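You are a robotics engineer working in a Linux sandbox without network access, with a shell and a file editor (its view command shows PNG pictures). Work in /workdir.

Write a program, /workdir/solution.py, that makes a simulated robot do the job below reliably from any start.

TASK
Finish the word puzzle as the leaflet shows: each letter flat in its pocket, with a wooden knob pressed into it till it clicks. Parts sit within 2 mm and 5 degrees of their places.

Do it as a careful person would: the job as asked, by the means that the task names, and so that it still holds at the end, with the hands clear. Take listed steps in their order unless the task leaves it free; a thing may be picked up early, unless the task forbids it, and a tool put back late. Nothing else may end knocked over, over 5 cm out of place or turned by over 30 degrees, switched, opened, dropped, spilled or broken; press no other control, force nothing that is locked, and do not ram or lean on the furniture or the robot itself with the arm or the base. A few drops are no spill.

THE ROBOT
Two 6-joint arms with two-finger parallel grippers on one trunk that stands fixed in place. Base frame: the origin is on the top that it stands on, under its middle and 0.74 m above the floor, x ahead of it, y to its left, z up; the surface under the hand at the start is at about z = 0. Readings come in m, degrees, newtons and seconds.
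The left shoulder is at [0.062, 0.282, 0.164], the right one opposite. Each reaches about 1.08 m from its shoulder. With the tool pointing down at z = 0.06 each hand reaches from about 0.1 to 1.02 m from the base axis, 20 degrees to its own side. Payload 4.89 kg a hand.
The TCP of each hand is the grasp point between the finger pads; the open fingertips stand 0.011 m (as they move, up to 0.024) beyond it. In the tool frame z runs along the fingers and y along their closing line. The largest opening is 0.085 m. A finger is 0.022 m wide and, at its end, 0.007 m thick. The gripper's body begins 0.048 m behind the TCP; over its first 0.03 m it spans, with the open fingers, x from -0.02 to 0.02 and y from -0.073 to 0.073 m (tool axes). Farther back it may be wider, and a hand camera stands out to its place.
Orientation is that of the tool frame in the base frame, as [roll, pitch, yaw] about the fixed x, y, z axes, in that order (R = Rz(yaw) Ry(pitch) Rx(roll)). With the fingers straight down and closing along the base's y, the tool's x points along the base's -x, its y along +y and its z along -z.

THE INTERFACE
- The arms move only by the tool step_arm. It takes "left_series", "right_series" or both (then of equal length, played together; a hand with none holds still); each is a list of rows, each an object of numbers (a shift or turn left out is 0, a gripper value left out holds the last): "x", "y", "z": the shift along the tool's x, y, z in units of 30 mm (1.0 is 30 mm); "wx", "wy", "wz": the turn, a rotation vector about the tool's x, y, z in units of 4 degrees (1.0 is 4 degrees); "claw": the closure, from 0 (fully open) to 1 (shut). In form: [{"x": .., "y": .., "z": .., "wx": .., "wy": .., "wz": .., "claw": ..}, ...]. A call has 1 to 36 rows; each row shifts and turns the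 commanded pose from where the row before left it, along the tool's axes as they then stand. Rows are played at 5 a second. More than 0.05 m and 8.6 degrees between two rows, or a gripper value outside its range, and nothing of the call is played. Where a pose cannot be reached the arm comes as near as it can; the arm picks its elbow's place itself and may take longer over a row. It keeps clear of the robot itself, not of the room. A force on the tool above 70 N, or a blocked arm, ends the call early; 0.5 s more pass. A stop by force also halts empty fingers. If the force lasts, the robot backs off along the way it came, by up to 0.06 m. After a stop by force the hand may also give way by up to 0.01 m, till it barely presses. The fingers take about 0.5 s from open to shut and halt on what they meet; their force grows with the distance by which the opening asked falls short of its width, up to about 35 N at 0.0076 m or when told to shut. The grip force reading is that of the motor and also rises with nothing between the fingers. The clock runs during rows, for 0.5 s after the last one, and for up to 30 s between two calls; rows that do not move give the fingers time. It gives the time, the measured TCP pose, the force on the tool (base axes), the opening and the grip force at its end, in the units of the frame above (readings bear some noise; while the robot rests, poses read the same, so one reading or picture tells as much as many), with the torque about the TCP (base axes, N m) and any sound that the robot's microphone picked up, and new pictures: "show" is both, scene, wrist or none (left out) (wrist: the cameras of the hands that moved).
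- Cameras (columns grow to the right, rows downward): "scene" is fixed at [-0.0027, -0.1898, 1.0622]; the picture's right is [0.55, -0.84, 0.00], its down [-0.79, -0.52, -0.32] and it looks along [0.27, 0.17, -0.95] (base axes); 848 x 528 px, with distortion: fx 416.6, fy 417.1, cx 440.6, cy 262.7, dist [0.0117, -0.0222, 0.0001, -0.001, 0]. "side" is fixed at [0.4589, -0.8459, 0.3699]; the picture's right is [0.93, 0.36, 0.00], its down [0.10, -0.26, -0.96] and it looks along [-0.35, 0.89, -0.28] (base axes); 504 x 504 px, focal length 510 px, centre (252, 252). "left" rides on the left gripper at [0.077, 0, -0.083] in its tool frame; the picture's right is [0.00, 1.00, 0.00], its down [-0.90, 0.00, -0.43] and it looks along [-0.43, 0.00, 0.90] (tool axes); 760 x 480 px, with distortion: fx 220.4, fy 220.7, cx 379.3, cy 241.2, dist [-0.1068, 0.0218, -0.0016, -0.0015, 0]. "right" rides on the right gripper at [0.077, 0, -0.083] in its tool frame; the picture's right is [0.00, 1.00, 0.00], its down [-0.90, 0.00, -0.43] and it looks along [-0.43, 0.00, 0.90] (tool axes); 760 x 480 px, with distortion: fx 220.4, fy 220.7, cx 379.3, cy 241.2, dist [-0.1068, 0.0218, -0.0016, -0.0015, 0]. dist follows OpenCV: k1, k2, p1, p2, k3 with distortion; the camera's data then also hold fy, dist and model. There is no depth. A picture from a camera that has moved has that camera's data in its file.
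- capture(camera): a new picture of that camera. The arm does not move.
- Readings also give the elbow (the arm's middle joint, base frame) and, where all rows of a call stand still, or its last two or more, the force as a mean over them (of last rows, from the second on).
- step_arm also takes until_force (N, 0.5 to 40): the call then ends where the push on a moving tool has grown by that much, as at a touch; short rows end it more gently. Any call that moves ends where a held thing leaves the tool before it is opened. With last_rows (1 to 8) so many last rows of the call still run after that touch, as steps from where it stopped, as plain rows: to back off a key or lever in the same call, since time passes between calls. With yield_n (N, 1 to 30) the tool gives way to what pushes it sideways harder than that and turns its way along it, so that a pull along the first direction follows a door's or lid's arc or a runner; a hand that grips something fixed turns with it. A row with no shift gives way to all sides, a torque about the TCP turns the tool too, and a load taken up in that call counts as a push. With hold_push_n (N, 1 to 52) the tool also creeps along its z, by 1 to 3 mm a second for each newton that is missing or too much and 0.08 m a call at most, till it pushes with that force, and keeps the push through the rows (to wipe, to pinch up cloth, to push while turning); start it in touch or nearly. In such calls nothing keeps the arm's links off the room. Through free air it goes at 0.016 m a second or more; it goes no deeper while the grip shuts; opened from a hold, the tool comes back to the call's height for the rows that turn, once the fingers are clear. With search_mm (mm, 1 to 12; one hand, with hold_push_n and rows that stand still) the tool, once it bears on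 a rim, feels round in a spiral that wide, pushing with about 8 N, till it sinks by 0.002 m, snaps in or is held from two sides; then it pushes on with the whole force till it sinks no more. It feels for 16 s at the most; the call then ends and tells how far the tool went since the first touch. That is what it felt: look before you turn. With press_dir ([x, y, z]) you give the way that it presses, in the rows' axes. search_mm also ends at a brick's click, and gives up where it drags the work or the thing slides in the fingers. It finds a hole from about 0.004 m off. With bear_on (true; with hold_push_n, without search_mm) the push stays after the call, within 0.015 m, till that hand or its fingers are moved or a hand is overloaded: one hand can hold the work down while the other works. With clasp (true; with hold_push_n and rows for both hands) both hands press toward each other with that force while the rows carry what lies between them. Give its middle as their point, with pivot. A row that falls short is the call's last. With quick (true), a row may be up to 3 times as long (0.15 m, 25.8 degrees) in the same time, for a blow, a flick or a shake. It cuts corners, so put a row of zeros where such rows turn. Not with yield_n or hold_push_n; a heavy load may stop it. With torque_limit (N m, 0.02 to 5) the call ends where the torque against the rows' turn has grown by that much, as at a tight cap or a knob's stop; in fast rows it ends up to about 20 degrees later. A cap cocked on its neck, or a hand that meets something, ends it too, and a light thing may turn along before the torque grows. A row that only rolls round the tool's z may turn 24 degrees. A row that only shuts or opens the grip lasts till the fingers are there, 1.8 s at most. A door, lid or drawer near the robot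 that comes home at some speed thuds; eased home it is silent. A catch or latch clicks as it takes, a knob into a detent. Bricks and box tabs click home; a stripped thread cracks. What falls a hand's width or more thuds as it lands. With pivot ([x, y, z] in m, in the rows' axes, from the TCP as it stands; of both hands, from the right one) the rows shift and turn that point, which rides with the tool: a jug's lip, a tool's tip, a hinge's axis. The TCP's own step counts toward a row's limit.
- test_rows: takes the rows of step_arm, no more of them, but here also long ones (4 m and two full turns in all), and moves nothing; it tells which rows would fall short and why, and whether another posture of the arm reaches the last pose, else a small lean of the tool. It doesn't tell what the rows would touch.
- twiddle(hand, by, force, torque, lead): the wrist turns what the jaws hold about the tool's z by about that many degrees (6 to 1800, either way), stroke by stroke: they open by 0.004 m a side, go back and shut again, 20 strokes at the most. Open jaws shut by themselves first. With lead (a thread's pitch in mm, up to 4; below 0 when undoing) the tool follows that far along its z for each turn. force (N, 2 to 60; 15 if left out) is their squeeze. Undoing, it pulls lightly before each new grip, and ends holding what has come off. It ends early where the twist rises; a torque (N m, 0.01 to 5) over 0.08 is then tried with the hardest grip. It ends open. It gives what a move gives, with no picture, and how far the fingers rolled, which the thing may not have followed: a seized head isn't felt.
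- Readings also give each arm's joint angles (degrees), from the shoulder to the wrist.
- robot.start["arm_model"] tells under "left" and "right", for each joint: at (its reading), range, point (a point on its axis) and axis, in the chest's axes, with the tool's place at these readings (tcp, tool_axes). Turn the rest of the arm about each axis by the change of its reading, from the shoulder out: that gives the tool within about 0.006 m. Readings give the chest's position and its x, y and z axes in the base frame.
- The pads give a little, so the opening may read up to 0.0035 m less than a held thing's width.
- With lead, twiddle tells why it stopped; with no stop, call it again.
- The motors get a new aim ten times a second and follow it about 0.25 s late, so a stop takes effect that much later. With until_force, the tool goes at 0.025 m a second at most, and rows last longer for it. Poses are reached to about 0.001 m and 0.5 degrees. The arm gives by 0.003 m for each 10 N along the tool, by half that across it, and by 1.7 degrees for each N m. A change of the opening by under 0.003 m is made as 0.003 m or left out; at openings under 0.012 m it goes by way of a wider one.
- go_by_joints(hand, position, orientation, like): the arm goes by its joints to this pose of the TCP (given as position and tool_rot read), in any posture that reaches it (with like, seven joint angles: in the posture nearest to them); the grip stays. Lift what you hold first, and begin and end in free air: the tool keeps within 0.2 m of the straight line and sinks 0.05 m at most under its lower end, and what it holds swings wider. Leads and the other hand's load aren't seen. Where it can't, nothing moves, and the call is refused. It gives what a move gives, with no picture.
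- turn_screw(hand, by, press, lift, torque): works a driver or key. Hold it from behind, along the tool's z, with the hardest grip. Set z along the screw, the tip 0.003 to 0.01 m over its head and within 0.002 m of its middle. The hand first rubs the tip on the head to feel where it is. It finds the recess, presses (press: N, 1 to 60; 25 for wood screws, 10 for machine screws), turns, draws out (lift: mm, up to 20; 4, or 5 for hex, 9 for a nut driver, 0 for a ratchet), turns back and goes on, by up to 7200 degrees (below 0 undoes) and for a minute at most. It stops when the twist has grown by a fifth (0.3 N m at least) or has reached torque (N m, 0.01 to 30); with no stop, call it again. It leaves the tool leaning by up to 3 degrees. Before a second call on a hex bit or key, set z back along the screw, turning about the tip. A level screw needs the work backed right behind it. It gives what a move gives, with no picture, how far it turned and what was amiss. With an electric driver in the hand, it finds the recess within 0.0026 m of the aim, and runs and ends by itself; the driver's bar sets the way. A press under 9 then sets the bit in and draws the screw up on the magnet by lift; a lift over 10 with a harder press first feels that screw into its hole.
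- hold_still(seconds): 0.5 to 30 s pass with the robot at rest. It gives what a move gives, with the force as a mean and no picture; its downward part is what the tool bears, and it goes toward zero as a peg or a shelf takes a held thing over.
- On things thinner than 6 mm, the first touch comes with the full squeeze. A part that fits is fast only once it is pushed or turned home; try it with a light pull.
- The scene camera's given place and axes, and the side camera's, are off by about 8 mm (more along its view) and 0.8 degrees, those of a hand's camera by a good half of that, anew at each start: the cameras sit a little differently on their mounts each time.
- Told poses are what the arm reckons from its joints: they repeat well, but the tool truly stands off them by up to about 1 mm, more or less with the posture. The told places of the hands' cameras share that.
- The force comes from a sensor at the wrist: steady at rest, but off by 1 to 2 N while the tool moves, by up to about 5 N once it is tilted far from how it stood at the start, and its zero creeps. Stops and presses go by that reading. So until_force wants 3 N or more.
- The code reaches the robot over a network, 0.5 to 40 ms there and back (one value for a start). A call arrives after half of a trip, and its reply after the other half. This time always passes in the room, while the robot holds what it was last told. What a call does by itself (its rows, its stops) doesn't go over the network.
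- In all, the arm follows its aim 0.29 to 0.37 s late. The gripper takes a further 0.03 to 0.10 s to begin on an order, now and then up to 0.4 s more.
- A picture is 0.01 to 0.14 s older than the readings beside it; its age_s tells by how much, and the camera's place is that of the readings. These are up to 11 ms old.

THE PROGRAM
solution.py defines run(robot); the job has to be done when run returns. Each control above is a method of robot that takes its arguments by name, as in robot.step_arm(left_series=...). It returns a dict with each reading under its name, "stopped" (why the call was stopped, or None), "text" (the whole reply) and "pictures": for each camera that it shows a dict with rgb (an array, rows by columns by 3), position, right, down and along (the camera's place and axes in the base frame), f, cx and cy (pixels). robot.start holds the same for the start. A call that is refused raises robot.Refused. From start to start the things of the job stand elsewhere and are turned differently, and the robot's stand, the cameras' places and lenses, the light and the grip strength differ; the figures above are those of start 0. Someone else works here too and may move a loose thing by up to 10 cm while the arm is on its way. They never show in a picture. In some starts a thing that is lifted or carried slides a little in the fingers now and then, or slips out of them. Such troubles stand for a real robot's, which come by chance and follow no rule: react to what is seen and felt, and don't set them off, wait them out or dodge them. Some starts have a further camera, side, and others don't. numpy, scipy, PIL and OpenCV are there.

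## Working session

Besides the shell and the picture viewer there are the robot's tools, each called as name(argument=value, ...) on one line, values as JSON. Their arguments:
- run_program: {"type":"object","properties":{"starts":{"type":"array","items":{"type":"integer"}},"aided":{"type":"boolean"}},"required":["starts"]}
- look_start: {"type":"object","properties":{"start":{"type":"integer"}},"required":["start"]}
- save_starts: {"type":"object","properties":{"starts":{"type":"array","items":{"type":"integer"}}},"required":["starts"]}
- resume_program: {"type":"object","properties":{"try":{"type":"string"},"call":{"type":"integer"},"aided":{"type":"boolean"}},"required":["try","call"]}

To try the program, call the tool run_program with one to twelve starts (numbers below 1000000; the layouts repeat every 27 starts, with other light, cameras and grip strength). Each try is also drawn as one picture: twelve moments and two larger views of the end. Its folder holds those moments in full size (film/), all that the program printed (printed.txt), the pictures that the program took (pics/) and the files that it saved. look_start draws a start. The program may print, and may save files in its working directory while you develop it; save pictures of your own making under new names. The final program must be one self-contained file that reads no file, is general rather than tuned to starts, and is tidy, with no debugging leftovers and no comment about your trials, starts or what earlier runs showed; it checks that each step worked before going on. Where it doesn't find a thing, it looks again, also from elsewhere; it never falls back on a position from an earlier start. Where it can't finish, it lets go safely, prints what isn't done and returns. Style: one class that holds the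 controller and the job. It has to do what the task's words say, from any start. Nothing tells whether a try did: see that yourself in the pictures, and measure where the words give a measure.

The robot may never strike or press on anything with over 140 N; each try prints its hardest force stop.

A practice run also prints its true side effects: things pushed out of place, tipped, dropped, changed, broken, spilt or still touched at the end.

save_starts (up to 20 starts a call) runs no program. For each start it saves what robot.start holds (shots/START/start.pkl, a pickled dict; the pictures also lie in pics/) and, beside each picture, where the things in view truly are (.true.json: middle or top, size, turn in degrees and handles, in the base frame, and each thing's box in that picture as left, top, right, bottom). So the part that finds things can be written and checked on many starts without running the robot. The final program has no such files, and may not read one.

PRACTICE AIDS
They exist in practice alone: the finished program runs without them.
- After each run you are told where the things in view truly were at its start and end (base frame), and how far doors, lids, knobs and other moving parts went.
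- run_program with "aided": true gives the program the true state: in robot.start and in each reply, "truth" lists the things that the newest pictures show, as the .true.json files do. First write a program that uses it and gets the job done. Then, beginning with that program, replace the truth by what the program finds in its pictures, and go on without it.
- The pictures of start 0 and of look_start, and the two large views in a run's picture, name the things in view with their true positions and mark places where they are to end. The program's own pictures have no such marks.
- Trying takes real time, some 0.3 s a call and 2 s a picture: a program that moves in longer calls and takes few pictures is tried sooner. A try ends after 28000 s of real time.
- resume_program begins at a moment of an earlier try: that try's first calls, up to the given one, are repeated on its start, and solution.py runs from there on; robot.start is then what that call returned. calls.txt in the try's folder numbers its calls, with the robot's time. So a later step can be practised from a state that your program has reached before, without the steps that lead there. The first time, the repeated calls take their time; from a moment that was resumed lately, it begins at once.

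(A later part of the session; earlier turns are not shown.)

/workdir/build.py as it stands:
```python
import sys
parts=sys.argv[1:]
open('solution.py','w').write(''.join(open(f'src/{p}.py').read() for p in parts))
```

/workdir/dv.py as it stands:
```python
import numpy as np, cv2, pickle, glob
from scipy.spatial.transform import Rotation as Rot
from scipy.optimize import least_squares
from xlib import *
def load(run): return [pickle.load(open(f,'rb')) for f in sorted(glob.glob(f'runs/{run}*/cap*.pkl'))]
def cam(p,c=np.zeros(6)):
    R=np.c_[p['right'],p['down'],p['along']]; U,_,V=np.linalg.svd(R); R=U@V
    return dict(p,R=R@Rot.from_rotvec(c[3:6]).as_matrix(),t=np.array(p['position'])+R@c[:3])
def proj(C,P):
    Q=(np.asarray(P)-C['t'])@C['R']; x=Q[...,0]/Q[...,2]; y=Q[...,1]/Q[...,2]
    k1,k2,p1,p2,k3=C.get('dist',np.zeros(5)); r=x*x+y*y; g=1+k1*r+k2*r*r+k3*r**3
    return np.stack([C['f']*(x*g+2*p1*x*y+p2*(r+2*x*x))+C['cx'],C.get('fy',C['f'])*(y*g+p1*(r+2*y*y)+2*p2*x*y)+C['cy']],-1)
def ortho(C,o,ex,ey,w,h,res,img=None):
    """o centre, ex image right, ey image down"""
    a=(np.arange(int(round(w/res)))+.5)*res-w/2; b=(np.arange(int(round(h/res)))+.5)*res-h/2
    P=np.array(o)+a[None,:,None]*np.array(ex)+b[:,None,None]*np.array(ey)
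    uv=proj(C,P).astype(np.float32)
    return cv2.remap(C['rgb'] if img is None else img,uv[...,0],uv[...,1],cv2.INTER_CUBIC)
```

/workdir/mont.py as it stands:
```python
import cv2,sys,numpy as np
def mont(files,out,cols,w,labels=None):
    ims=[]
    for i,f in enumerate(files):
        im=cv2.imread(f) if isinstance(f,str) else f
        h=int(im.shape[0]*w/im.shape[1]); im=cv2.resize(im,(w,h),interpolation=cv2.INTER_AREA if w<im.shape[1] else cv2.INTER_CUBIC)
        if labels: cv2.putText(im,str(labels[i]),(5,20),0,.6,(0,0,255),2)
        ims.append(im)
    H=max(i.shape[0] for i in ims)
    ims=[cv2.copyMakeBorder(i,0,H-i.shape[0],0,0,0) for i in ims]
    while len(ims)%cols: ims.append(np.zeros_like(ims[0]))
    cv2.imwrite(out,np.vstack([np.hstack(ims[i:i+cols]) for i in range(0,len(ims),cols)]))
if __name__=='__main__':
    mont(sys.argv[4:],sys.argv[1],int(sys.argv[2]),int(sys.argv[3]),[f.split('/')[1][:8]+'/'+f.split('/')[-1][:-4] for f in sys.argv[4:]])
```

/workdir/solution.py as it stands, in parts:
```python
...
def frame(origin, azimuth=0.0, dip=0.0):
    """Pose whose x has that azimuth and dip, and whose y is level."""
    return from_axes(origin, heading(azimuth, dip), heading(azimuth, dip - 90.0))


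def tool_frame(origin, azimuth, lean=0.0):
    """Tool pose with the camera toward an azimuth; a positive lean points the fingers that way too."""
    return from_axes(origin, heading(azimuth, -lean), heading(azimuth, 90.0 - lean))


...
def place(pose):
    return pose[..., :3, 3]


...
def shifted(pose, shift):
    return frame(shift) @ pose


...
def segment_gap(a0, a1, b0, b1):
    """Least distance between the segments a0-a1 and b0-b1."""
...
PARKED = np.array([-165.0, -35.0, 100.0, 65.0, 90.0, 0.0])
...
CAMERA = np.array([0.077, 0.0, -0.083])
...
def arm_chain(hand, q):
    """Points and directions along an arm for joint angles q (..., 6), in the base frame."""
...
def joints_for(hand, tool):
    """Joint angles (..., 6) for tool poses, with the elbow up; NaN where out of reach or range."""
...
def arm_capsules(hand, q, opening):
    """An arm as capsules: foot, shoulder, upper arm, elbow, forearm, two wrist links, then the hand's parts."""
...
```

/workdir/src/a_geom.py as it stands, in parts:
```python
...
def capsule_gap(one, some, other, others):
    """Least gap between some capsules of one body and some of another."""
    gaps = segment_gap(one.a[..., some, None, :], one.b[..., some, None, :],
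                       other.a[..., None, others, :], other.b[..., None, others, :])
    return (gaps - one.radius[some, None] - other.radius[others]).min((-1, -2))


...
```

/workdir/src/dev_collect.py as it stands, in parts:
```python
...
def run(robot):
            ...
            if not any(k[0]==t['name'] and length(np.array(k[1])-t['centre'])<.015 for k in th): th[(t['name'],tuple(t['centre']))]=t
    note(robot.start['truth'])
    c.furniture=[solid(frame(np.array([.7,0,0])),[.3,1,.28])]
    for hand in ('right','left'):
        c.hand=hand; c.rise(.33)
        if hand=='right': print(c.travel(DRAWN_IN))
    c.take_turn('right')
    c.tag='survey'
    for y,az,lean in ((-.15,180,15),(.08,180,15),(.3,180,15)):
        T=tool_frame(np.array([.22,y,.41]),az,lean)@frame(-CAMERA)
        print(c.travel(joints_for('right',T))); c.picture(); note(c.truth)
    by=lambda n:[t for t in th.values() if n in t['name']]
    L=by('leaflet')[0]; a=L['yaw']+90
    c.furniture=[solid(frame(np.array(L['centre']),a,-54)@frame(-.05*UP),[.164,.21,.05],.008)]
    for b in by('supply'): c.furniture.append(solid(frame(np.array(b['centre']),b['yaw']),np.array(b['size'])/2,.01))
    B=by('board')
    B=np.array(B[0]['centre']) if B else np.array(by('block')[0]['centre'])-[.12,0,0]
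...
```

run_program(starts=[0,8,11,18], aided=true)

```text
start 0: the program ran to its end; ended at 70 s after 53 calls; force stops 0; side effects: none; picture: runs/011_start0/film.png
truly, at the start (base frame, m): red letter middle [0.056, -0.127, 0.006], turned 134.0 degrees; yellow letter middle [0.122, 0.298, 0.006], turned 174.0 degrees; green letter middle [0.353, 0.335, 0.006], turned -172.0 degrees; blue letter middle [0.395, -0.107, 0.006], turned -153.0 degrees; wooden knob middle [0.253, 0.038, 0.017], turned 72.0 degrees; wooden knob middle [0.11, 0.151, 0.006], turned 54.0 degrees; wooden knob middle [0.325, -0.259, 0.006], turned -73.0 degrees; wooden knob middle [0.193, 0.104, 0.013], turned -26.0 degrees; leaflet middle [0.564, 0.132, 0.133], turned -87.0 degrees; white supply box middle [0.56, -0.47, 0.05], turned -92.0 degrees; brown supply box middle [0.57, 0.58, 0.05], turned -85.0 degrees; brown supply box middle [0.31, -0.44, 0.028], turned -94.0 degrees
truly, at the end (base frame, m): red letter middle [0.056, -0.127, 0.006], turned 134.0 degrees; yellow letter middle [0.122, 0.298, 0.006], turned 174.0 degrees; green letter middle [0.353, 0.335, 0.006], turned -172.0 degrees; blue letter middle [0.395, -0.107, 0.006], turned -153.0 degrees; wooden knob middle [0.253, 0.038, 0.017], turned 72.0 degrees; wooden knob middle [0.11, 0.151, 0.006], turned 54.0 degrees; wooden knob middle [0.325, -0.259, 0.006], turned -73.0 degrees; wooden knob middle [0.193, 0.104, 0.013], turned -26.0 degrees; knob block middle [0.335, 0.06, 0.009], turned -90.0 degrees; puzzle board middle [0.215, 0.06, 0.006], turned -90.0 degrees; leaflet middle [0.564, 0.132, 0.133], turned -87.0 degrees; white supply box middle [0.3, 0.56, 0.028], turned -87.0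 degrees; brown supply box middle [0.57, 0.58, 0.05], turned -85.0 degrees
289 0.17  0.083] err [ 0.3  0.8 -0.2] [-0.4  0.1  0.1]  23.7
board 180 True
right play 3 True [0.289 0.05  0.083] err [-0.5  0.9  0.7] [-0.4  0.1  0.2]  25.4
board 180 True
right play 10 True [ 0.254 -0.007  0.123] err [ 0.2  0.  -0.3] [ 0.   0.1 -0.5]  28.6
board 90 True
right play 27 True [0.177 0.052 0.092] err [ 0.2 -0.1 -0.5] [-0.1  0.3 -0.4]  35.4
board 0 True
right play 3 True [0.127 0.107 0.123] err [-0.1  0.2 -0.3] [-0.  -0.  -0.3]  37.2
board -60 True
right play 9 True [ 0.326 -0.163  0.058] err [ 0.1 -0.9 -0.7] [ 0.1 -0.  -0.3]  40.2
('wooden knob', [0.325, -0.259, 0.006]) True
right play 2 True [ 0.275 -0.185  0.058] err [ 0.5 -0.8 -0.7] [ 0.1 -0.  -0.3]  41.8
('wooden knob', [0.325, -0.259, 0.006]) True
right play 7 True [ 0.011 -0.11   0.058] err [ 1.6  0.4 -0.4] [-0.2  0.1 -0.2]  44.4
('red letter', [0.056, -0.127, 0.006]) True
right play 4 True [-0.051 -0.127  0.058] err [-0.4 -0.4  0.7] [0.2 0.3 0.2]  46.4
('red letter', [0.056, -0.127, 0.006]) True
right play 17 True [ 0.311 -0.053  0.058] err [-0.   0.2 -0.3] [ 0.3 -0.2  0.1]  51.1
('blue letter', [0.395, -0.107, 0.006]) True
right play 2 True [ 0.362 -0.074  0.058] err [ 0.2  0.7 -0.5] [ 0.3 -0.2  0.1]  52.7
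('blue letter', [0.395, -0.107, 0.006]) True
right play 6 True [0.179 0.028 0.069] err [-0.7  0.3 -0. ] [-0.   0.1  0.2]  55.1
('wooden knob', [0.253, 0.038, 0.017]) True
right play 2 True [0.155 0.059 0.069] err [-0.8 -0.3 -0.2] [ 0.3 -0.1  0. ]  56.7
('wooden knob', [0.253, 0.038, 0.017]) True
right play 2 True [0.14  0.063 0.065] err [-0.  -0.4 -0.6] [ 0.3 -0.1  0.2]  58.3
('wooden knob', [0.193, 0.104, 0.013]) True
right play 2 True [0.096 0.066 0.065] err [-0.3 -0.4 -0.4] [0.2 0.3 0.1]  59.9
('wooden knob', [0.193, 0.104, 0.013]) True
right play 2 True [0.077 0.075 0.058] err [ 0.1 -0.1 -0.4] [0.1 0.2 0.2]  61.5
('wooden knob', [0.11, 0.151, 0.006]) True
right play 2 True [0.05  0.106 0.058] err [ 0.3 -0.7 -0.2] [-0.1  0.2  0. ]  63.1
('wooden knob', [0.11, 0.151, 0.006]) True
right play 3 True [0.084 0.201 0.058] err [-0.3 -0.2 -1. ] [-0.1  0.2  0.1]  64.9
('yellow letter', [0.122, 0.298, 0.006]) True
right play 2 True [0.105 0.253 0.058] err [ 0.  -0.5 -1.2] [-0.1  0.2  0.1]  66.5
('yellow letter', [0.122, 0.298, 0.006]) True
right play 5 True [0.277 0.259 0.058] err [ 0.1 -0.1 -1.1] [-0.   0.4  0. ]  68.7
('green letter', [0.353, 0.335, 0.006]) True
right play 2 True [0.329 0.281 0.058] err [-0.2  0.1 -1.7] [-0.   0.4 -0. ]  70.3
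('green letter', [0.353, 0.335, 0.006]) True

start 8: the program ran to its end; ended at 66 s after 53 calls; force stops 0; side effects: none; picture: runs/011_start8/film.png
truly, at the start (base frame, m): red letter middle [0.308, -0.064, 0.006], turned -98.0 degrees; yellow letter middle [0.428, 0.408, 0.006], turned -86.0 degrees; green letter middle [0.215, 0.396, 0.006], turned 162.0 degrees; blue letter middle [0.415, 0.031, 0.006], turned 168.0 degrees; wooden knob middle [0.158, 0.057, 0.006], turned -136.0 degrees; wooden knob middle [0.158, 0.298, 0.006], turned 10.0 degrees; wooden knob middle [0.171, 0.219, 0.006], turned 129.0 degrees; wooden knob middle [0.387, 0.205, 0.006], turned -164.0 degrees; leaflet middle [0.627, 0.079, 0.133], turned -97.0 degrees; white supply box middle [0.35, 0.66, 0.028], turned -87.0 degrees; brown supply box middle [0.62, 0.68, 0.05], turned -85.0 degrees; knob block middle [0.413, 0.181, 0.009], turned -102.0 degrees; puzzle board middle [0.265, 0.16, 0.006], turned -90.0 degrees; brown supply box middle [0.36, -0.34, 0.028], turned -94.0 degrees
truly, at the end (base frame, m): red letter middle [0.388, -0.046, 0.006], turned -102.0 degrees; yellow letter middle [0.428, 0.408, 0.006], turned -86.0 degrees; green letter middle [0.215, 0.396, 0.006], turned 162.0 degrees; blue letter middle [0.415, 0.031, 0.006], turned 168.0 degrees; wooden knob middle [0.158, 0.057, 0.006], turned -136.0 degrees; wooden knob middle [0.158, 0.298, 0.006], turned 10.0 degrees; wooden knob middle [0.171, 0.219, 0.006], turned 129.0 degrees; wooden knob middle [0.387, 0.205, 0.006], turned -164.0 degrees; knob block middle [0.413, 0.181, 0.009], turned -102.0 degrees; puzzle board middle [0.265, 0.16, 0.006], turned -90.0 degrees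; white supply box middle [0.35, 0.66, 0.028], turned -87.0 degrees; leaflet middle [0.627, 0.079, 0.133], turned -97.0 degrees; brown supply box middle [0.62, 0.68, 0.05], turned -85.0 degrees
False
right play 6 True [0.342 0.25  0.083] err [0.4 1.  0.1] [-0.2  0.3  0.4]  22.7
board 180 True
right play 3 True [0.339 0.15  0.083] err [0.3 0.9 0.4] [-0.3 -0.   0.2]  24.4
board 180 True
right play 10 True [0.304 0.093 0.123] err [1.1 0.1 0.8] [-0.2  0.3  0. ]  27.5
board 90 True
right play 28 True [0.227 0.152 0.092] err [-0.   0.5 -0.6] [-0.3  0.1 -0.2]  34.3
board 0 True
right play 3 True [0.177 0.207 0.123] err [-0.   0.3 -0.8] [-0.1 -0.   0.1]  36.0
board -60 True
right play 6 True [0.254 0.02  0.058] err [ 0.2  0.7 -0.3] [-0.   0.2  0.2]  38.3
('red letter', [0.308, -0.064, 0.006]) True
right play 2 True [ 0.291 -0.019  0.058] err [ 0.2  1.4 -1.2] [-0.  -0.  -0.1]  39.9
('red letter', [0.308, -0.064, 0.006]) True
right play 3 True [0.377 0.068 0.058] err [ 0.6 -0.9  0.5] [ 0.   0.1 -0.1]  41.6
('blue letter', [0.415, 0.031, 0.006]) True
right play 2 True [0.339 0.107 0.058] err [ 0.2 -0.8  0.6] [-0.   0.1  0.2]  43.2
('blue letter', [0.415, 0.031, 0.006]) True
right play 6 True [0.113 0.117 0.058] err [-0.  -1.   0.1] [-0.1 -0.   0.1]  45.5
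('wooden knob', [0.158, 0.057, 0.006]) True
right play 2 True [0.074 0.111 0.058] err [ 0.3 -1.1  0.4] [-0.1  0.  -0. ]  47.0
('wooden knob', [0.158, 0.057, 0.006]) True
right play 7 True [0.327 0.25  0.058] err [ 0.6 -0.9  0.5] [-0.   0.2  0.2]  49.6
('wooden knob', [0.387, 0.205, 0.006]) True
right play 4 True [0.35  0.244 0.058] err [ 0.5 -0.7  0.7] [-0.1  0.2  0.3]  51.5
('wooden knob', [0.387, 0.205, 0.006]) True
right play 6 True [0.118 0.26  0.058] err [ 1.  -1.2  0.4] [-0.2 -0.   0.3]  53.9
('wooden knob', [0.171, 0.219, 0.006]) True
right play 2 True [0.067 0.239 0.058] err [ 0.2  0.5 -0.1] [-0.3  0.  -0.1]  55.4
('wooden knob', [0.171, 0.219, 0.006]) True
right play 4 True [0.084 0.248 0.058] err [-0.6 -0.2  0.1] [ 0.1 -0.   0. ]  57.4
('wooden knob', [0.158, 0.298, 0.006]) True
right play 4 True [0.125 0.265 0.058] err [-0.2 -0.4 -0.1] [0.1 0.  0.1]  59.3
('wooden knob', [0.158, 0.298, 0.006]) True
right play 3 True [0.21  0.292 0.058] err [ 0.3 -0.6  0.2] [0.1 0.  0.1]  61.0
('green letter', [0.215, 0.396, 0.006]) True
right play 2 True [0.231 0.342 0.058] err [-0.1 -0.6 -0.1] [ 0.1 -0.1  0.1]  62.6
('green letter', [0.215, 0.396, 0.006]) True
right play 3 True [0.352 0.332 0.058] err [ 0.2 -1.3  0.3] [ 0.1 -0.1  0.1]  64.3
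('yellow letter', [0.428, 0.408, 0.006]) True
right play 2 True [0.404 0.354 0.058] err [-0.2 -0.8 -0.1] [ 0.1 -0.1  0.1]  65.9
('yellow letter', [0.428, 0.408, 0.006]) True

start 11: the program ran to its end; ended at 66 s after 53 calls; force stops 0; side effects: none; picture: runs/011_start11/film.png
truly, at the start (base frame, m): red letter middle [0.098, 0.017, 0.006], turned 162.0 degrees; yellow letter middle [0.091, 0.29, 0.006], turned -153.0 degrees; green letter middle [0.078, 0.177, 0.006], turned -80.0 degrees; blue letter middle [0.218, -0.138, 0.006], turned 26.0 degrees; wooden knob middle [0.29, 0.033, 0.006], turned -145.0 degrees; wooden knob middle [0.118, 0.283, 0.017], turned 35.0 degrees; wooden knob middle [0.305, 0.23, 0.006], turned 127.0 degrees; wooden knob middle [0.098, 0.211, 0.006], turned -90.0 degrees; leaflet middle [0.561, 0.087, 0.133], turned -100.0 degrees; knob block middle [0.335, 0.11, 0.009], turned -90.0 degrees; white supply box middle [0.3, 0.61, 0.028], turned -87.0 degrees; brown supply box middle [0.57, 0.63, 0.05], turned -85.0 degrees; puzzle board middle [0.215, 0.11, 0.006], turned -90.0 degrees
truly, at the end (base frame, m): red letter middle [0.098, 0.017, 0.006], turned 162.0 degrees; yellow letter middle [0.091, 0.29, 0.006], turned -153.0 degrees; green letter middle [0.078, 0.177, 0.006], turned -80.0 degrees; blue letter middle [0.218, -0.138, 0.006], turned 26.0 degrees; wooden knob middle [0.29, 0.033, 0.006], turned -145.0 degrees; wooden knob middle [0.118, 0.283, 0.017], turned 35.0 degrees; wooden knob middle [0.305, 0.23, 0.006], turned 127.0 degrees; wooden knob middle [0.098, 0.211, 0.006], turned -90.0 degrees; puzzle board middle [0.215, 0.11, 0.006], turned -90.0 degrees; knob block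 middle [0.335, 0.11, 0.009], turned -90.0 degrees
e
right play 6 True [0.292 0.2   0.083] err [ 0.1  0.6 -0.4] [-0.2 -0.1 -0.1]  22.1
board 180 True
right play 3 True [0.289 0.1   0.083] err [-0.5  1.2  0.1] [-0.2 -0.2 -0. ]  23.8
board 180 True
right play 10 True [0.254 0.043 0.123] err [-0.4 -0.3 -0.2] [ 0.  -0.  -0.1]  26.9
board 90 True
right play 27 True [0.177 0.102 0.092] err [-0.4  0.2  0. ] [-0.3  0.1 -0.3]  33.4
board 0 True
right play 3 True [0.127 0.157 0.123] err [ 0.4  0.2 -0.3] [-0.1  0.1 -0.2]  35.1
board -60 True
right play 6 True [ 0.164 -0.054  0.058] err [ 0.1  0.5 -0.5] [ 0.1  0.1 -0.2]  37.4
('blue letter', [0.218, -0.138, 0.006]) True
right play 2 True [ 0.201 -0.093  0.058] err [-0.1  0.2 -0.3] [ 0.1 -0.1  0.1]  39.0
('blue letter', [0.218, -0.138, 0.006]) True
right play 9 True [0.09  0.084 0.058] err [0.5 0.4 0. ] [-0.1 -0.   0.1]  41.9
('red letter', [0.098, 0.017, 0.006]) True
right play 2 True [0.06  0.114 0.093] err [ 0.2  0.5 -0.4] [-0.1 -0.   0.1]  43.4
('red letter', [0.098, 0.017, 0.006]) True
right play 5 True [0.24  0.107 0.058] err [0.4 0.1 0.5] [-0.2 -0.  -0. ]  45.6
('wooden knob', [0.29, 0.033, 0.006]) True
right play 2 True [0.291 0.086 0.058] err [0.4 0.1 0.6] [-0.2 -0.1 -0. ]  47.1
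('wooden knob', [0.29, 0.033, 0.006]) True
right play 8 True [0.024 0.201 0.058] err [ 0.3  1.  -0.2] [ 0.1 -0.1 -0.1]  49.8
('green letter', [0.078, 0.177, 0.006]) True
right play 2 True [0.045 0.253 0.058] err [-0.1  0.9 -0. ] [-0.2  0.1 -0.1]  51.4
('green letter', [0.078, 0.177, 0.006]) True
right play 1 True [0.022 0.244 0.058] err [-0.3  0.8  0.2] [-0.1  0.1 -0.1]  52.7
('wooden knob', [0.098, 0.211, 0.006]) True
right play 2 True [0.074 0.265 0.058] err [-0.1  0.6  0.2] [-0.1  0.1 -0.1]  54.2
('wooden knob', [0.098, 0.211, 0.006]) True
right play 4 True [0.229 0.263 0.058] err [-0.3  0.2  0.3] [-0.1  0.  -0.1]  56.1
('wooden knob', [0.305, 0.23, 0.006]) True
right play 2 True [0.268 0.269 0.058] err [-0.3  0.4  0.5] [ 0. -0. -0.]  57.6
('wooden knob', [0.305, 0.23, 0.006]) True
right play 13 True [0.014 0.263 0.069] err [-0.3  0.2 -0. ] [-0.3 -0.2 -0.1]  61.5
('wooden knob', [0.118, 0.283, 0.017]) True
right play 2 True [0.065 0.242 0.069] err [-0.6 -0.3 -0.4] [-0.2 -0.2 -0.1]  63.0
('wooden knob', [0.118, 0.283, 0.017]) True
right play 1 True [0.038 0.249 0.058] err [-0.8  0.4 -0.1] [-0.3 -0.2 -0.1]  64.3
('yellow letter', [0.091, 0.29, 0.006]) True
right play 2 True [-0.005  0.249  0.093] err [-0.2  0.4 -0.5] [-0.3 -0.2 -0.1]  65.8
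('yellow letter', [0.091, 0.29, 0.006]) True

start 18: the program ran to its end; ended at 67 s after 53 calls; force stops 0; side effects: none; picture: runs/011_start18/film.png
truly, at the start (base frame, m): red letter middle [0.35, -0.035, 0.006], turned 6.0 degrees; yellow letter middle [0.184, 0.388, 0.006], turned 90.0 degrees; green letter middle [0.489, 0.337, 0.006], turned -91.0 degrees; blue letter middle [0.476, 0.022, 0.006], turned -112.0 degrees; wooden knob middle [0.39, 0.304, 0.006], turned 168.0 degrees; wooden knob middle [0.289, 0.082, 0.013], turned 119.0 degrees; wooden knob middle [0.422, 0.158, 0.006], turned 52.0 degrees; wooden knob middle [0.212, -0.089, 0.006], turned -51.0 degrees; brown supply box middle [0.62, 0.68, 0.05], turned -85.0 degrees; white supply box middle [0.35, 0.66, 0.028], turned -87.0 degrees; leaflet middle [0.665, 0.116, 0.133], turned -90.0 degrees; knob block middle [0.385, 0.16, 0.009], turned -90.0 degrees; puzzle board middle [0.265, 0.16, 0.006], turned -90.0 degrees
truly, at the end (base frame, m): red letter middle [0.35, -0.035, 0.006], turned 6.0 degrees; yellow letter middle [0.184, 0.388, 0.006], turned 90.0 degrees; green letter middle [0.489, 0.337, 0.006], turned -91.0 degrees; blue letter middle [0.476, 0.022, 0.006], turned -112.0 degrees; wooden knob middle [0.39, 0.304, 0.006], turned 168.0 degrees; wooden knob middle [0.289, 0.082, 0.013], turned 119.0 degrees; wooden knob middle [0.422, 0.158, 0.006], turned 52.0 degrees; wooden knob middle [0.212, -0.089, 0.006], turned -51.0 degrees; puzzle board middle [0.265, 0.16, 0.006], turned -90.0 degrees; knob block middle [0.385, 0.16, 0.009], turned -90.0 degrees; white supply box middle [0.35, 0.66, 0.028], turned -87.0 degrees; brown supply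 box middle [0.62, 0.68, 0.05], turned -85.0 degrees
lse
right play 7 True [0.342 0.25  0.083] err [-0.1 -0.  -0.6] [-0.2  0.2  0.1]  22.0
board 180 True
right play 3 True [0.339 0.15  0.083] err [ 0.3 -0.1 -0.1] [-0.1 -0.2  0.3]  23.7
board 180 True
right play 10 True [0.304 0.093 0.123] err [ 0.3 -0.8 -0.7] [-0.1  0.2  0.4]  26.8
board 90 True
right play 28 True [0.227 0.152 0.092] err [-0.2 -0.6 -1. ] [-0.1 -0.1  0.5]  33.4
board 0 True
right play 3 True [0.177 0.207 0.123] err [-0.1  0.8  0.2] [-0.1 -0.   0. ]  35.1
board -60 True
right play 6 True [ 0.158 -0.005  0.058] err [0.7 0.4 0.5] [-0.  -0.2 -0.2]  37.4
('wooden knob', [0.212, -0.089, 0.006]) True
right play 2 True [ 0.136 -0.056  0.058] err [1.  0.1 0.4] [-0.  -0.2 -0.2]  38.9
('wooden knob', [0.212, -0.089, 0.006]) True
right play 4 True [ 0.274 -0.002  0.058] err [0.6 0.3 0.4] [-0.  -0.2 -0.2]  40.8
('red letter', [0.35, -0.035, 0.006]) True
right play 2 True [0.326 0.019 0.058] err [0.4 0.2 0.1] [-0.  -0.2 -0.2]  42.3
('red letter', [0.35, -0.035, 0.006]) True
right play 2 True [0.4   0.055 0.058] err [ 0.3 -0.2  0.7] [-0.  -0.2 -0.2]  43.8
('blue letter', [0.476, 0.022, 0.006]) True
right play 2 True [0.452 0.076 0.058] err [0.1 0.1 0.8] [-0.  -0.2 -0.2]  45.3
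('blue letter', [0.476, 0.022, 0.006]) True
right play 6 True [0.244 0.142 0.065] err [-0.   0.8  0.3] [-0.  -0.  -0.3]  47.6
('wooden knob', [0.289, 0.082, 0.013]) True
right play 2 True [0.192 0.121 0.065] err [0.7 0.5 0.3] [ 0.  -0.  -0.3]  49.1
('wooden knob', [0.289, 0.082, 0.013]) True
right play 4 True [0.334 0.175 0.058] err [ 0.3  0.5 -0. ] [-0.  -0.1 -0.3]  51.0
('wooden knob', [0.422, 0.158, 0.006]) True
right play 2 True [0.385 0.197 0.058] err [-0.5  0.3  0.8] [-0.  -0.1 -0.3]  52.5
('wooden knob', [0.422, 0.158, 0.006]) True
right play 4 True [0.313 0.274 0.058] err [-0.6 -0.1  0.7] [-0.  -0.3 -0.1]  54.3
('wooden knob', [0.39, 0.304, 0.006]) True
right play 2 True [0.294 0.305 0.058] err [-1.   0.5  0.2] [-0.  -0.3 -0.1]  55.8
('wooden knob', [0.39, 0.304, 0.006]) True
right play 3 True [0.393 0.296 0.058] err [-0.3 -0.   0.9] [-0.  -0.4 -0.1]  57.5
('green letter', [0.489, 0.337, 0.006]) True
right play 2 True [0.445 0.317 0.058] err [-0.8 -0.5  0.8] [ 0.1 -0.1 -0.1]  59.0
('green letter', [0.489, 0.337, 0.006]) True
right play 22 True [0.251 0.397 0.058] err [ 1.5 -0.2  0.4] [-0.  -0.1 -0.4]  64.5
('yellow letter', [0.184, 0.388, 0.006]) True
right play 6 True [0.28  0.389 0.058] err [-0.4  0.   0.3] [ 0.  -0.1  0.2]  66.8
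('yellow letter', [0.184, 0.388, 0.006]) True
```

```bash
ls /workdir/runs
```

```text
002_start1
004_start1
005_start1
006_start1
007_start1
008_start1
009_start1
010_start9
011_start0
011_start11
011_start18
011_start8
```

```bash
cd /workdir && head -14 runs/011_start8/printed.txt; cat > ds.py <<'E'
import pickle,glob,numpy as np,cv2
import solution as S
def raw(run): return [pickle.load(open(f,'rb')) for f in sorted(glob.glob(f'/workdir/runs/{run}/v_*.pkl'))]
E
python - <<'E'
from ds import *
from mont import mont
import dv
ims=[];lab=[]
for s in (0,8,11,18):
    for d in raw(f'011_start{s}'):
        if d['tag'][0]=='wooden knob':
            u,v=dv.proj(dv.cam(d['pic']),d['tag'][1]).astype(int)
            im=cv2.copyMakeBorder(d['pic']['rgb'][...,::-1],60,60,60,60,0)
            ims.append(im[v+10:v+110,u+10:u+110].copy());lab.append(s)
mont(ims,'v/a.png',8,240,lab)
E
```

```text
right play 1 True [0.474 0.019 0.341] err [-0.1 -0.1 -0.3] [ 0.  -0.1 -0. ]  2.3
right play 10 True [ 0.272 -0.286  0.436] err [0.2 0.3 1.2] [-0.  -0.1  0. ]  5.3
True
left play 1 True [0.462 0.544 0.341] err [ 0.2 -0.4  0.1] [ 0. -0. -0.]  7.4
left play 6 True [0.31  0.435 0.436] err [-0.1  0.6 -0.3] [0.1 0.1 0.2]  9.7
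left play 17 True [-0.11   0.604  0.436] err [-0.4  0.2  0.2] [-0.  -0.1 -0.1]  14.1
right play 5 True [ 0.273 -0.15   0.31 ] err [0.4 0.1 0.5] [-0.  -0.1  0.1]  16.2
True
right play 6 True [0.273 0.08  0.31 ] err [ 0.2 -0.   0.8] [ 0.  -0.2 -0.1]  18.5
True
right play 6 False [0.273 0.3   0.31 ] err [ -4.5 -27.   -6.8] [ 0.2 -0.2 -0.1]  20.4
False
right play 6 True [0.342 0.25  0.083] err [0.4 1.  0.1] [-0.2  0.3  0.4]  22.7
board 180 True
```

View /workdir/v/a.png

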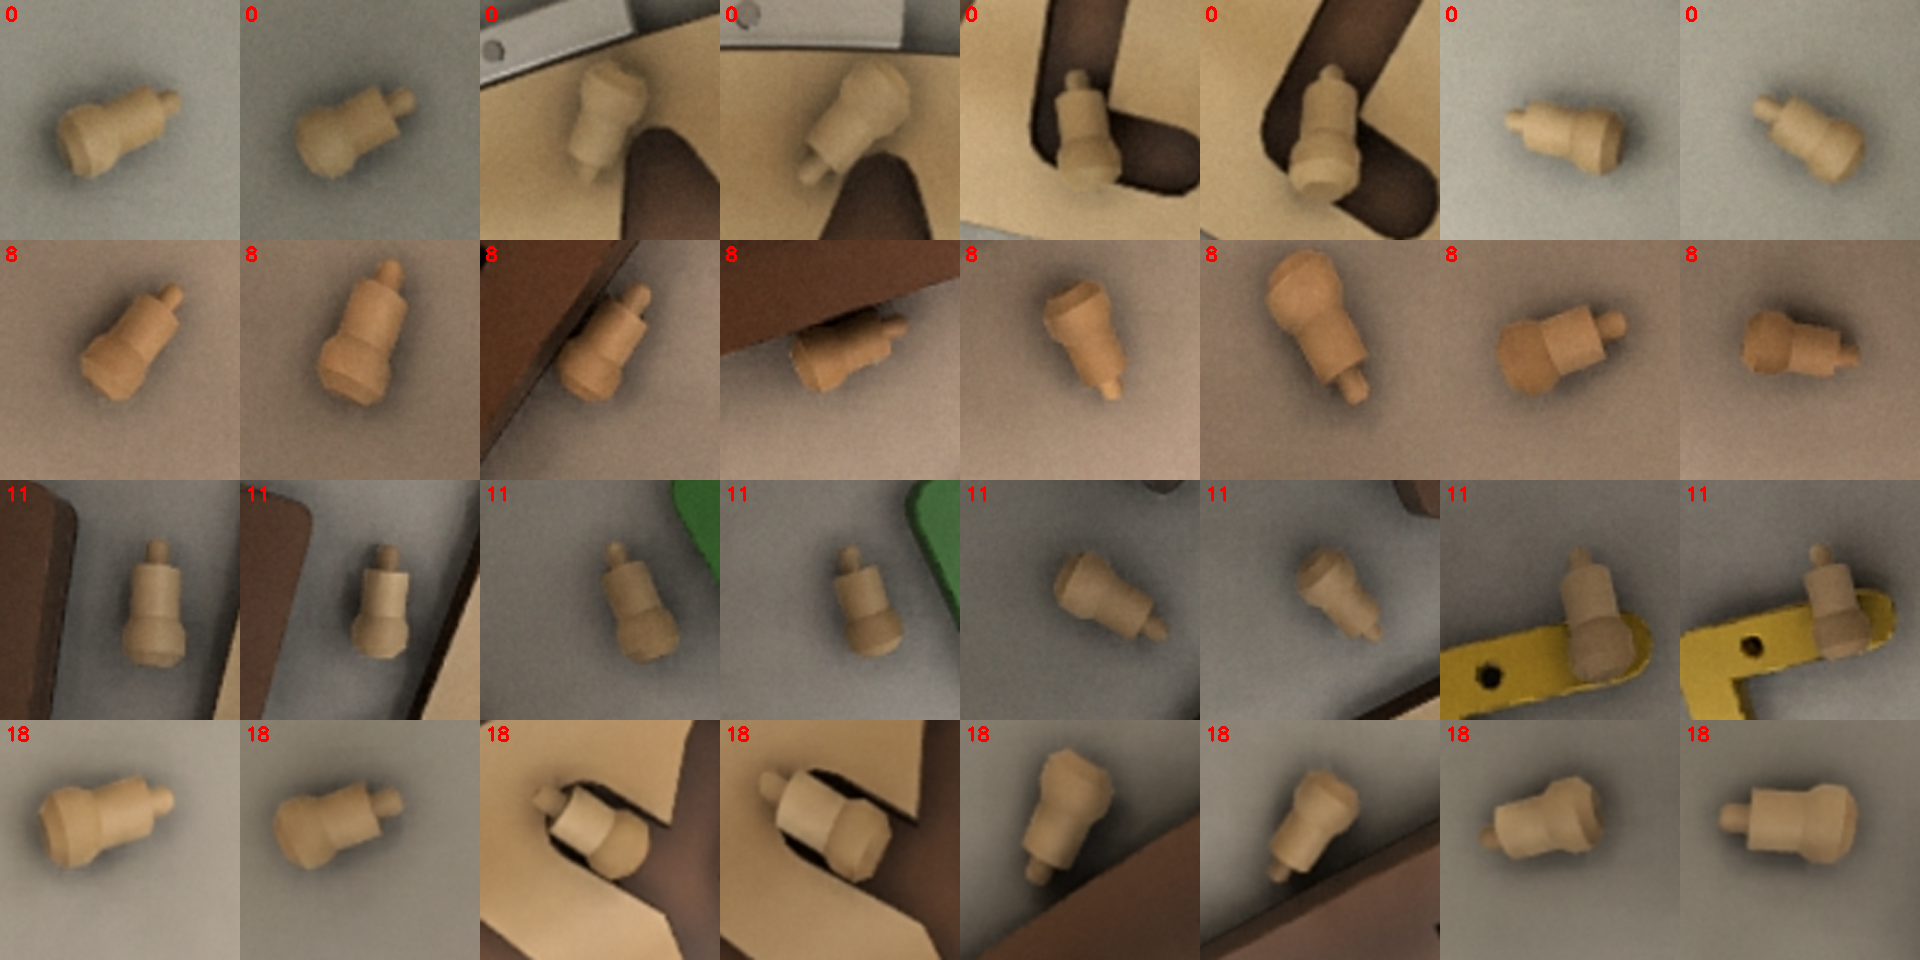

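```bash
cd /workdir && python - <<'E'
from solution import *
T=tool_frame(np.array([.22,.3,.41]),180,15)@frame(-CAMERA)
for dy in (0,-.027):
    a=arm_capsules('right',joints_for('right',shifted(T,np.array([0,dy,0]))),.085); b=arm_capsules('left',PARKED,.085)
    g=segment_gap(a.a[:,None],a.b[:,None],b.a[None],b.b[None])-a.radius[:,None]-b.radius
    print(np.unravel_index(g.argmin(),g.shape),g.min())
for q in ([-165,-35,100,65,90,0],[-165,-10,100,90,90,0],[-165,-5,95,130,90,0],[-165,-5,75,70,90,0]):
    c=arm_chain('left',np.array(q,float)); print(q,c.elbow.round(2),c.wrist.round(2),place(c.tool).round(2))
from mont import mont
mont([f'shots/{s}/pics/000_side.png' for s in range(12) if __import__('os').path.exists(f'shots/{s}/pics/000_side.png')][:4]+['runs/011_start8/film/'+sorted(__import__('os').listdir('runs/011_start8/film'))[i] for i in (2,3,-1,-2)],'v/a.png',4,480)
E
```

```text
(np.int64(7), np.int64(3)) -0.008668792302115202
(np.int64(7), np.int64(4)) 0.017131239948262156
[-165, -35, 100, 65, 90, 0] [0.3  0.36 0.51] [-0.05  0.45  0.68] [-0.11  0.6   0.44]
[-165, -10, 100, 90, 90, 0] [0.13 0.4  0.58] [-0.25  0.5   0.58] [-0.31  0.66  0.34]
[-165, -5, 95, 130, 90, 0] [0.1  0.41 0.59] [-0.28  0.51  0.59] [-0.47  0.7   0.47]
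[-165, -5, 75, 70, 90, 0] [0.1  0.41 0.59] [-0.26  0.51  0.72] [-0.32  0.66  0.48]
```

View /workdir/v/a.png

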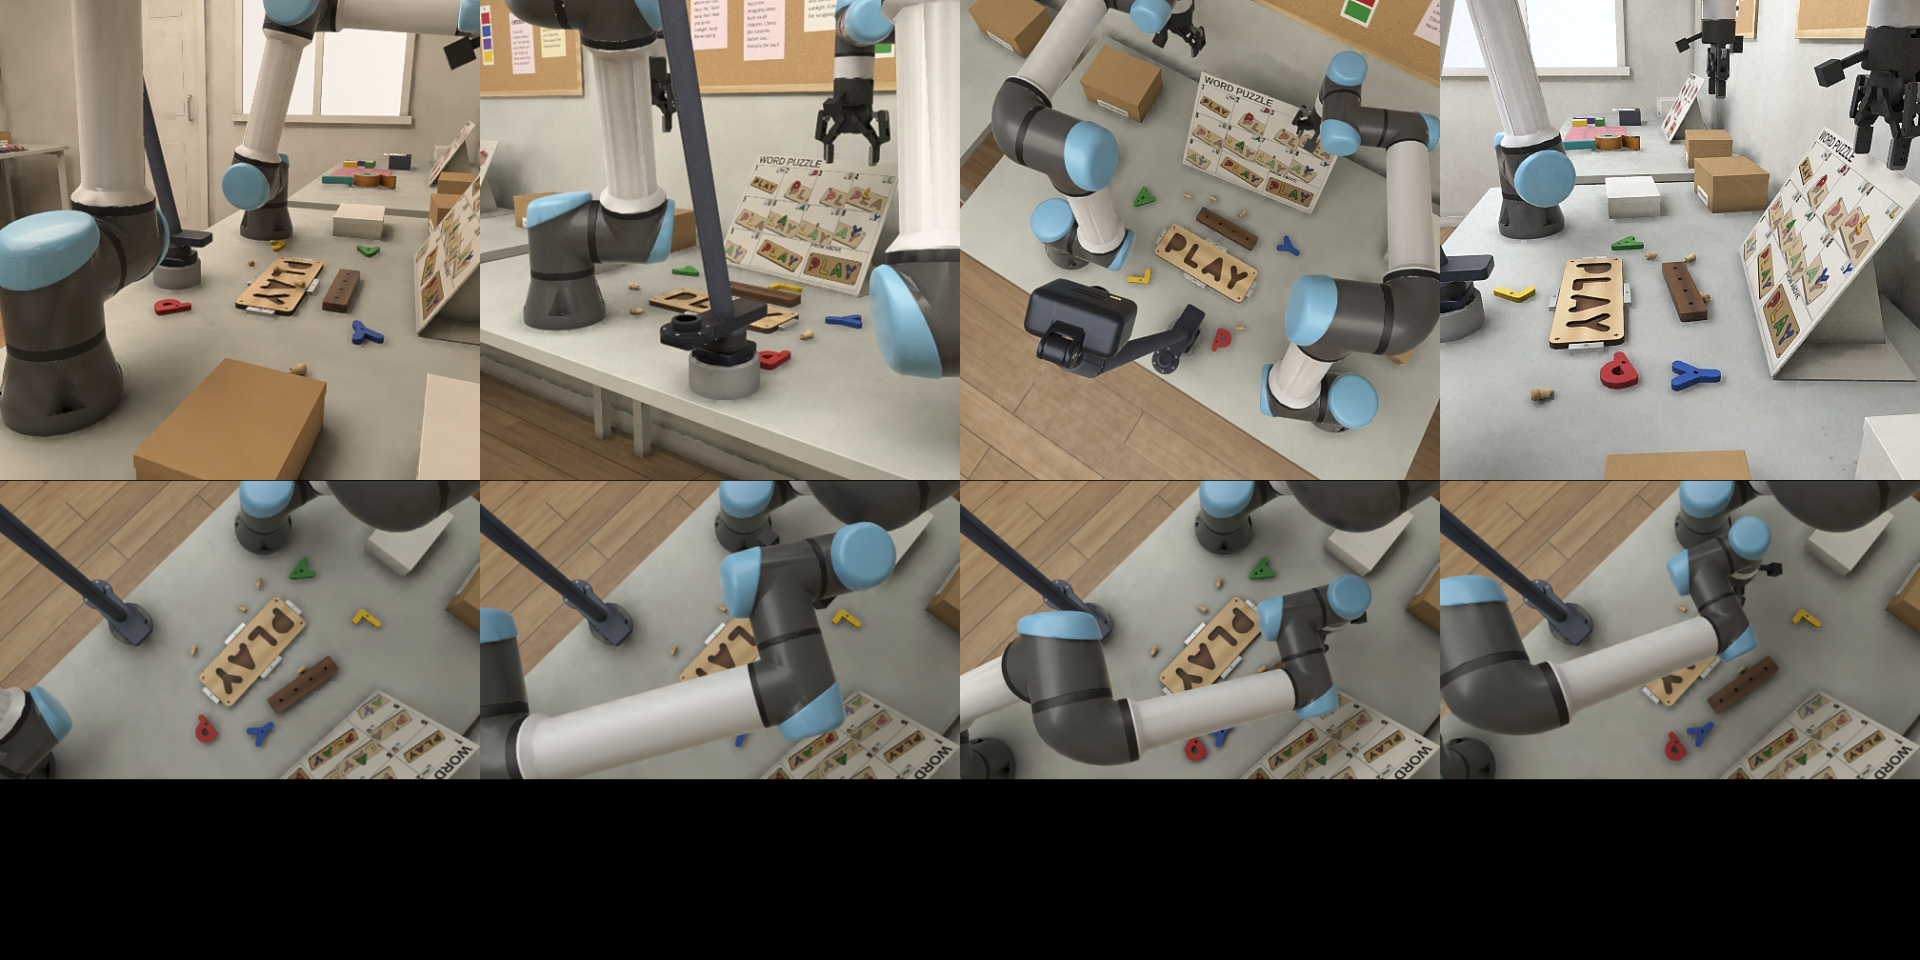

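```bash
cd /workdir && sed -i 's/^PARKED = .*/PARKED = np.array([-165.0, -10.0, 90.0, 80.0, 90.0, 0.0])/' src/a_geom.py && python - <<'E'
s=open('src/dev_collect.py').read()
s=s.replace("import pickle\n","import pickle,builtins\n_log=open('log.txt','w')\ndef print(*a): builtins.print(*a,file=_log,flush=True)\n")
s=s.replace("(.3,180,15)","(.3,180,15)")
open('src/dev_collect.py','w').write(s)
E
python build.py a_geom c_camera e_motion dev_collect; python - <<'E'
from solution import *
T=tool_frame(np.array([.22,.3,.41]),180,15)@frame(-CAMERA)
a=arm_capsules('right',joints_for('right',T),.085); b=arm_capsules('left',PARKED,.085)
import builtins; builtins.print(capsule_gap(a,np.s_[:],b,np.s_[:]))
E
```

```text
0.13732157209149262
```

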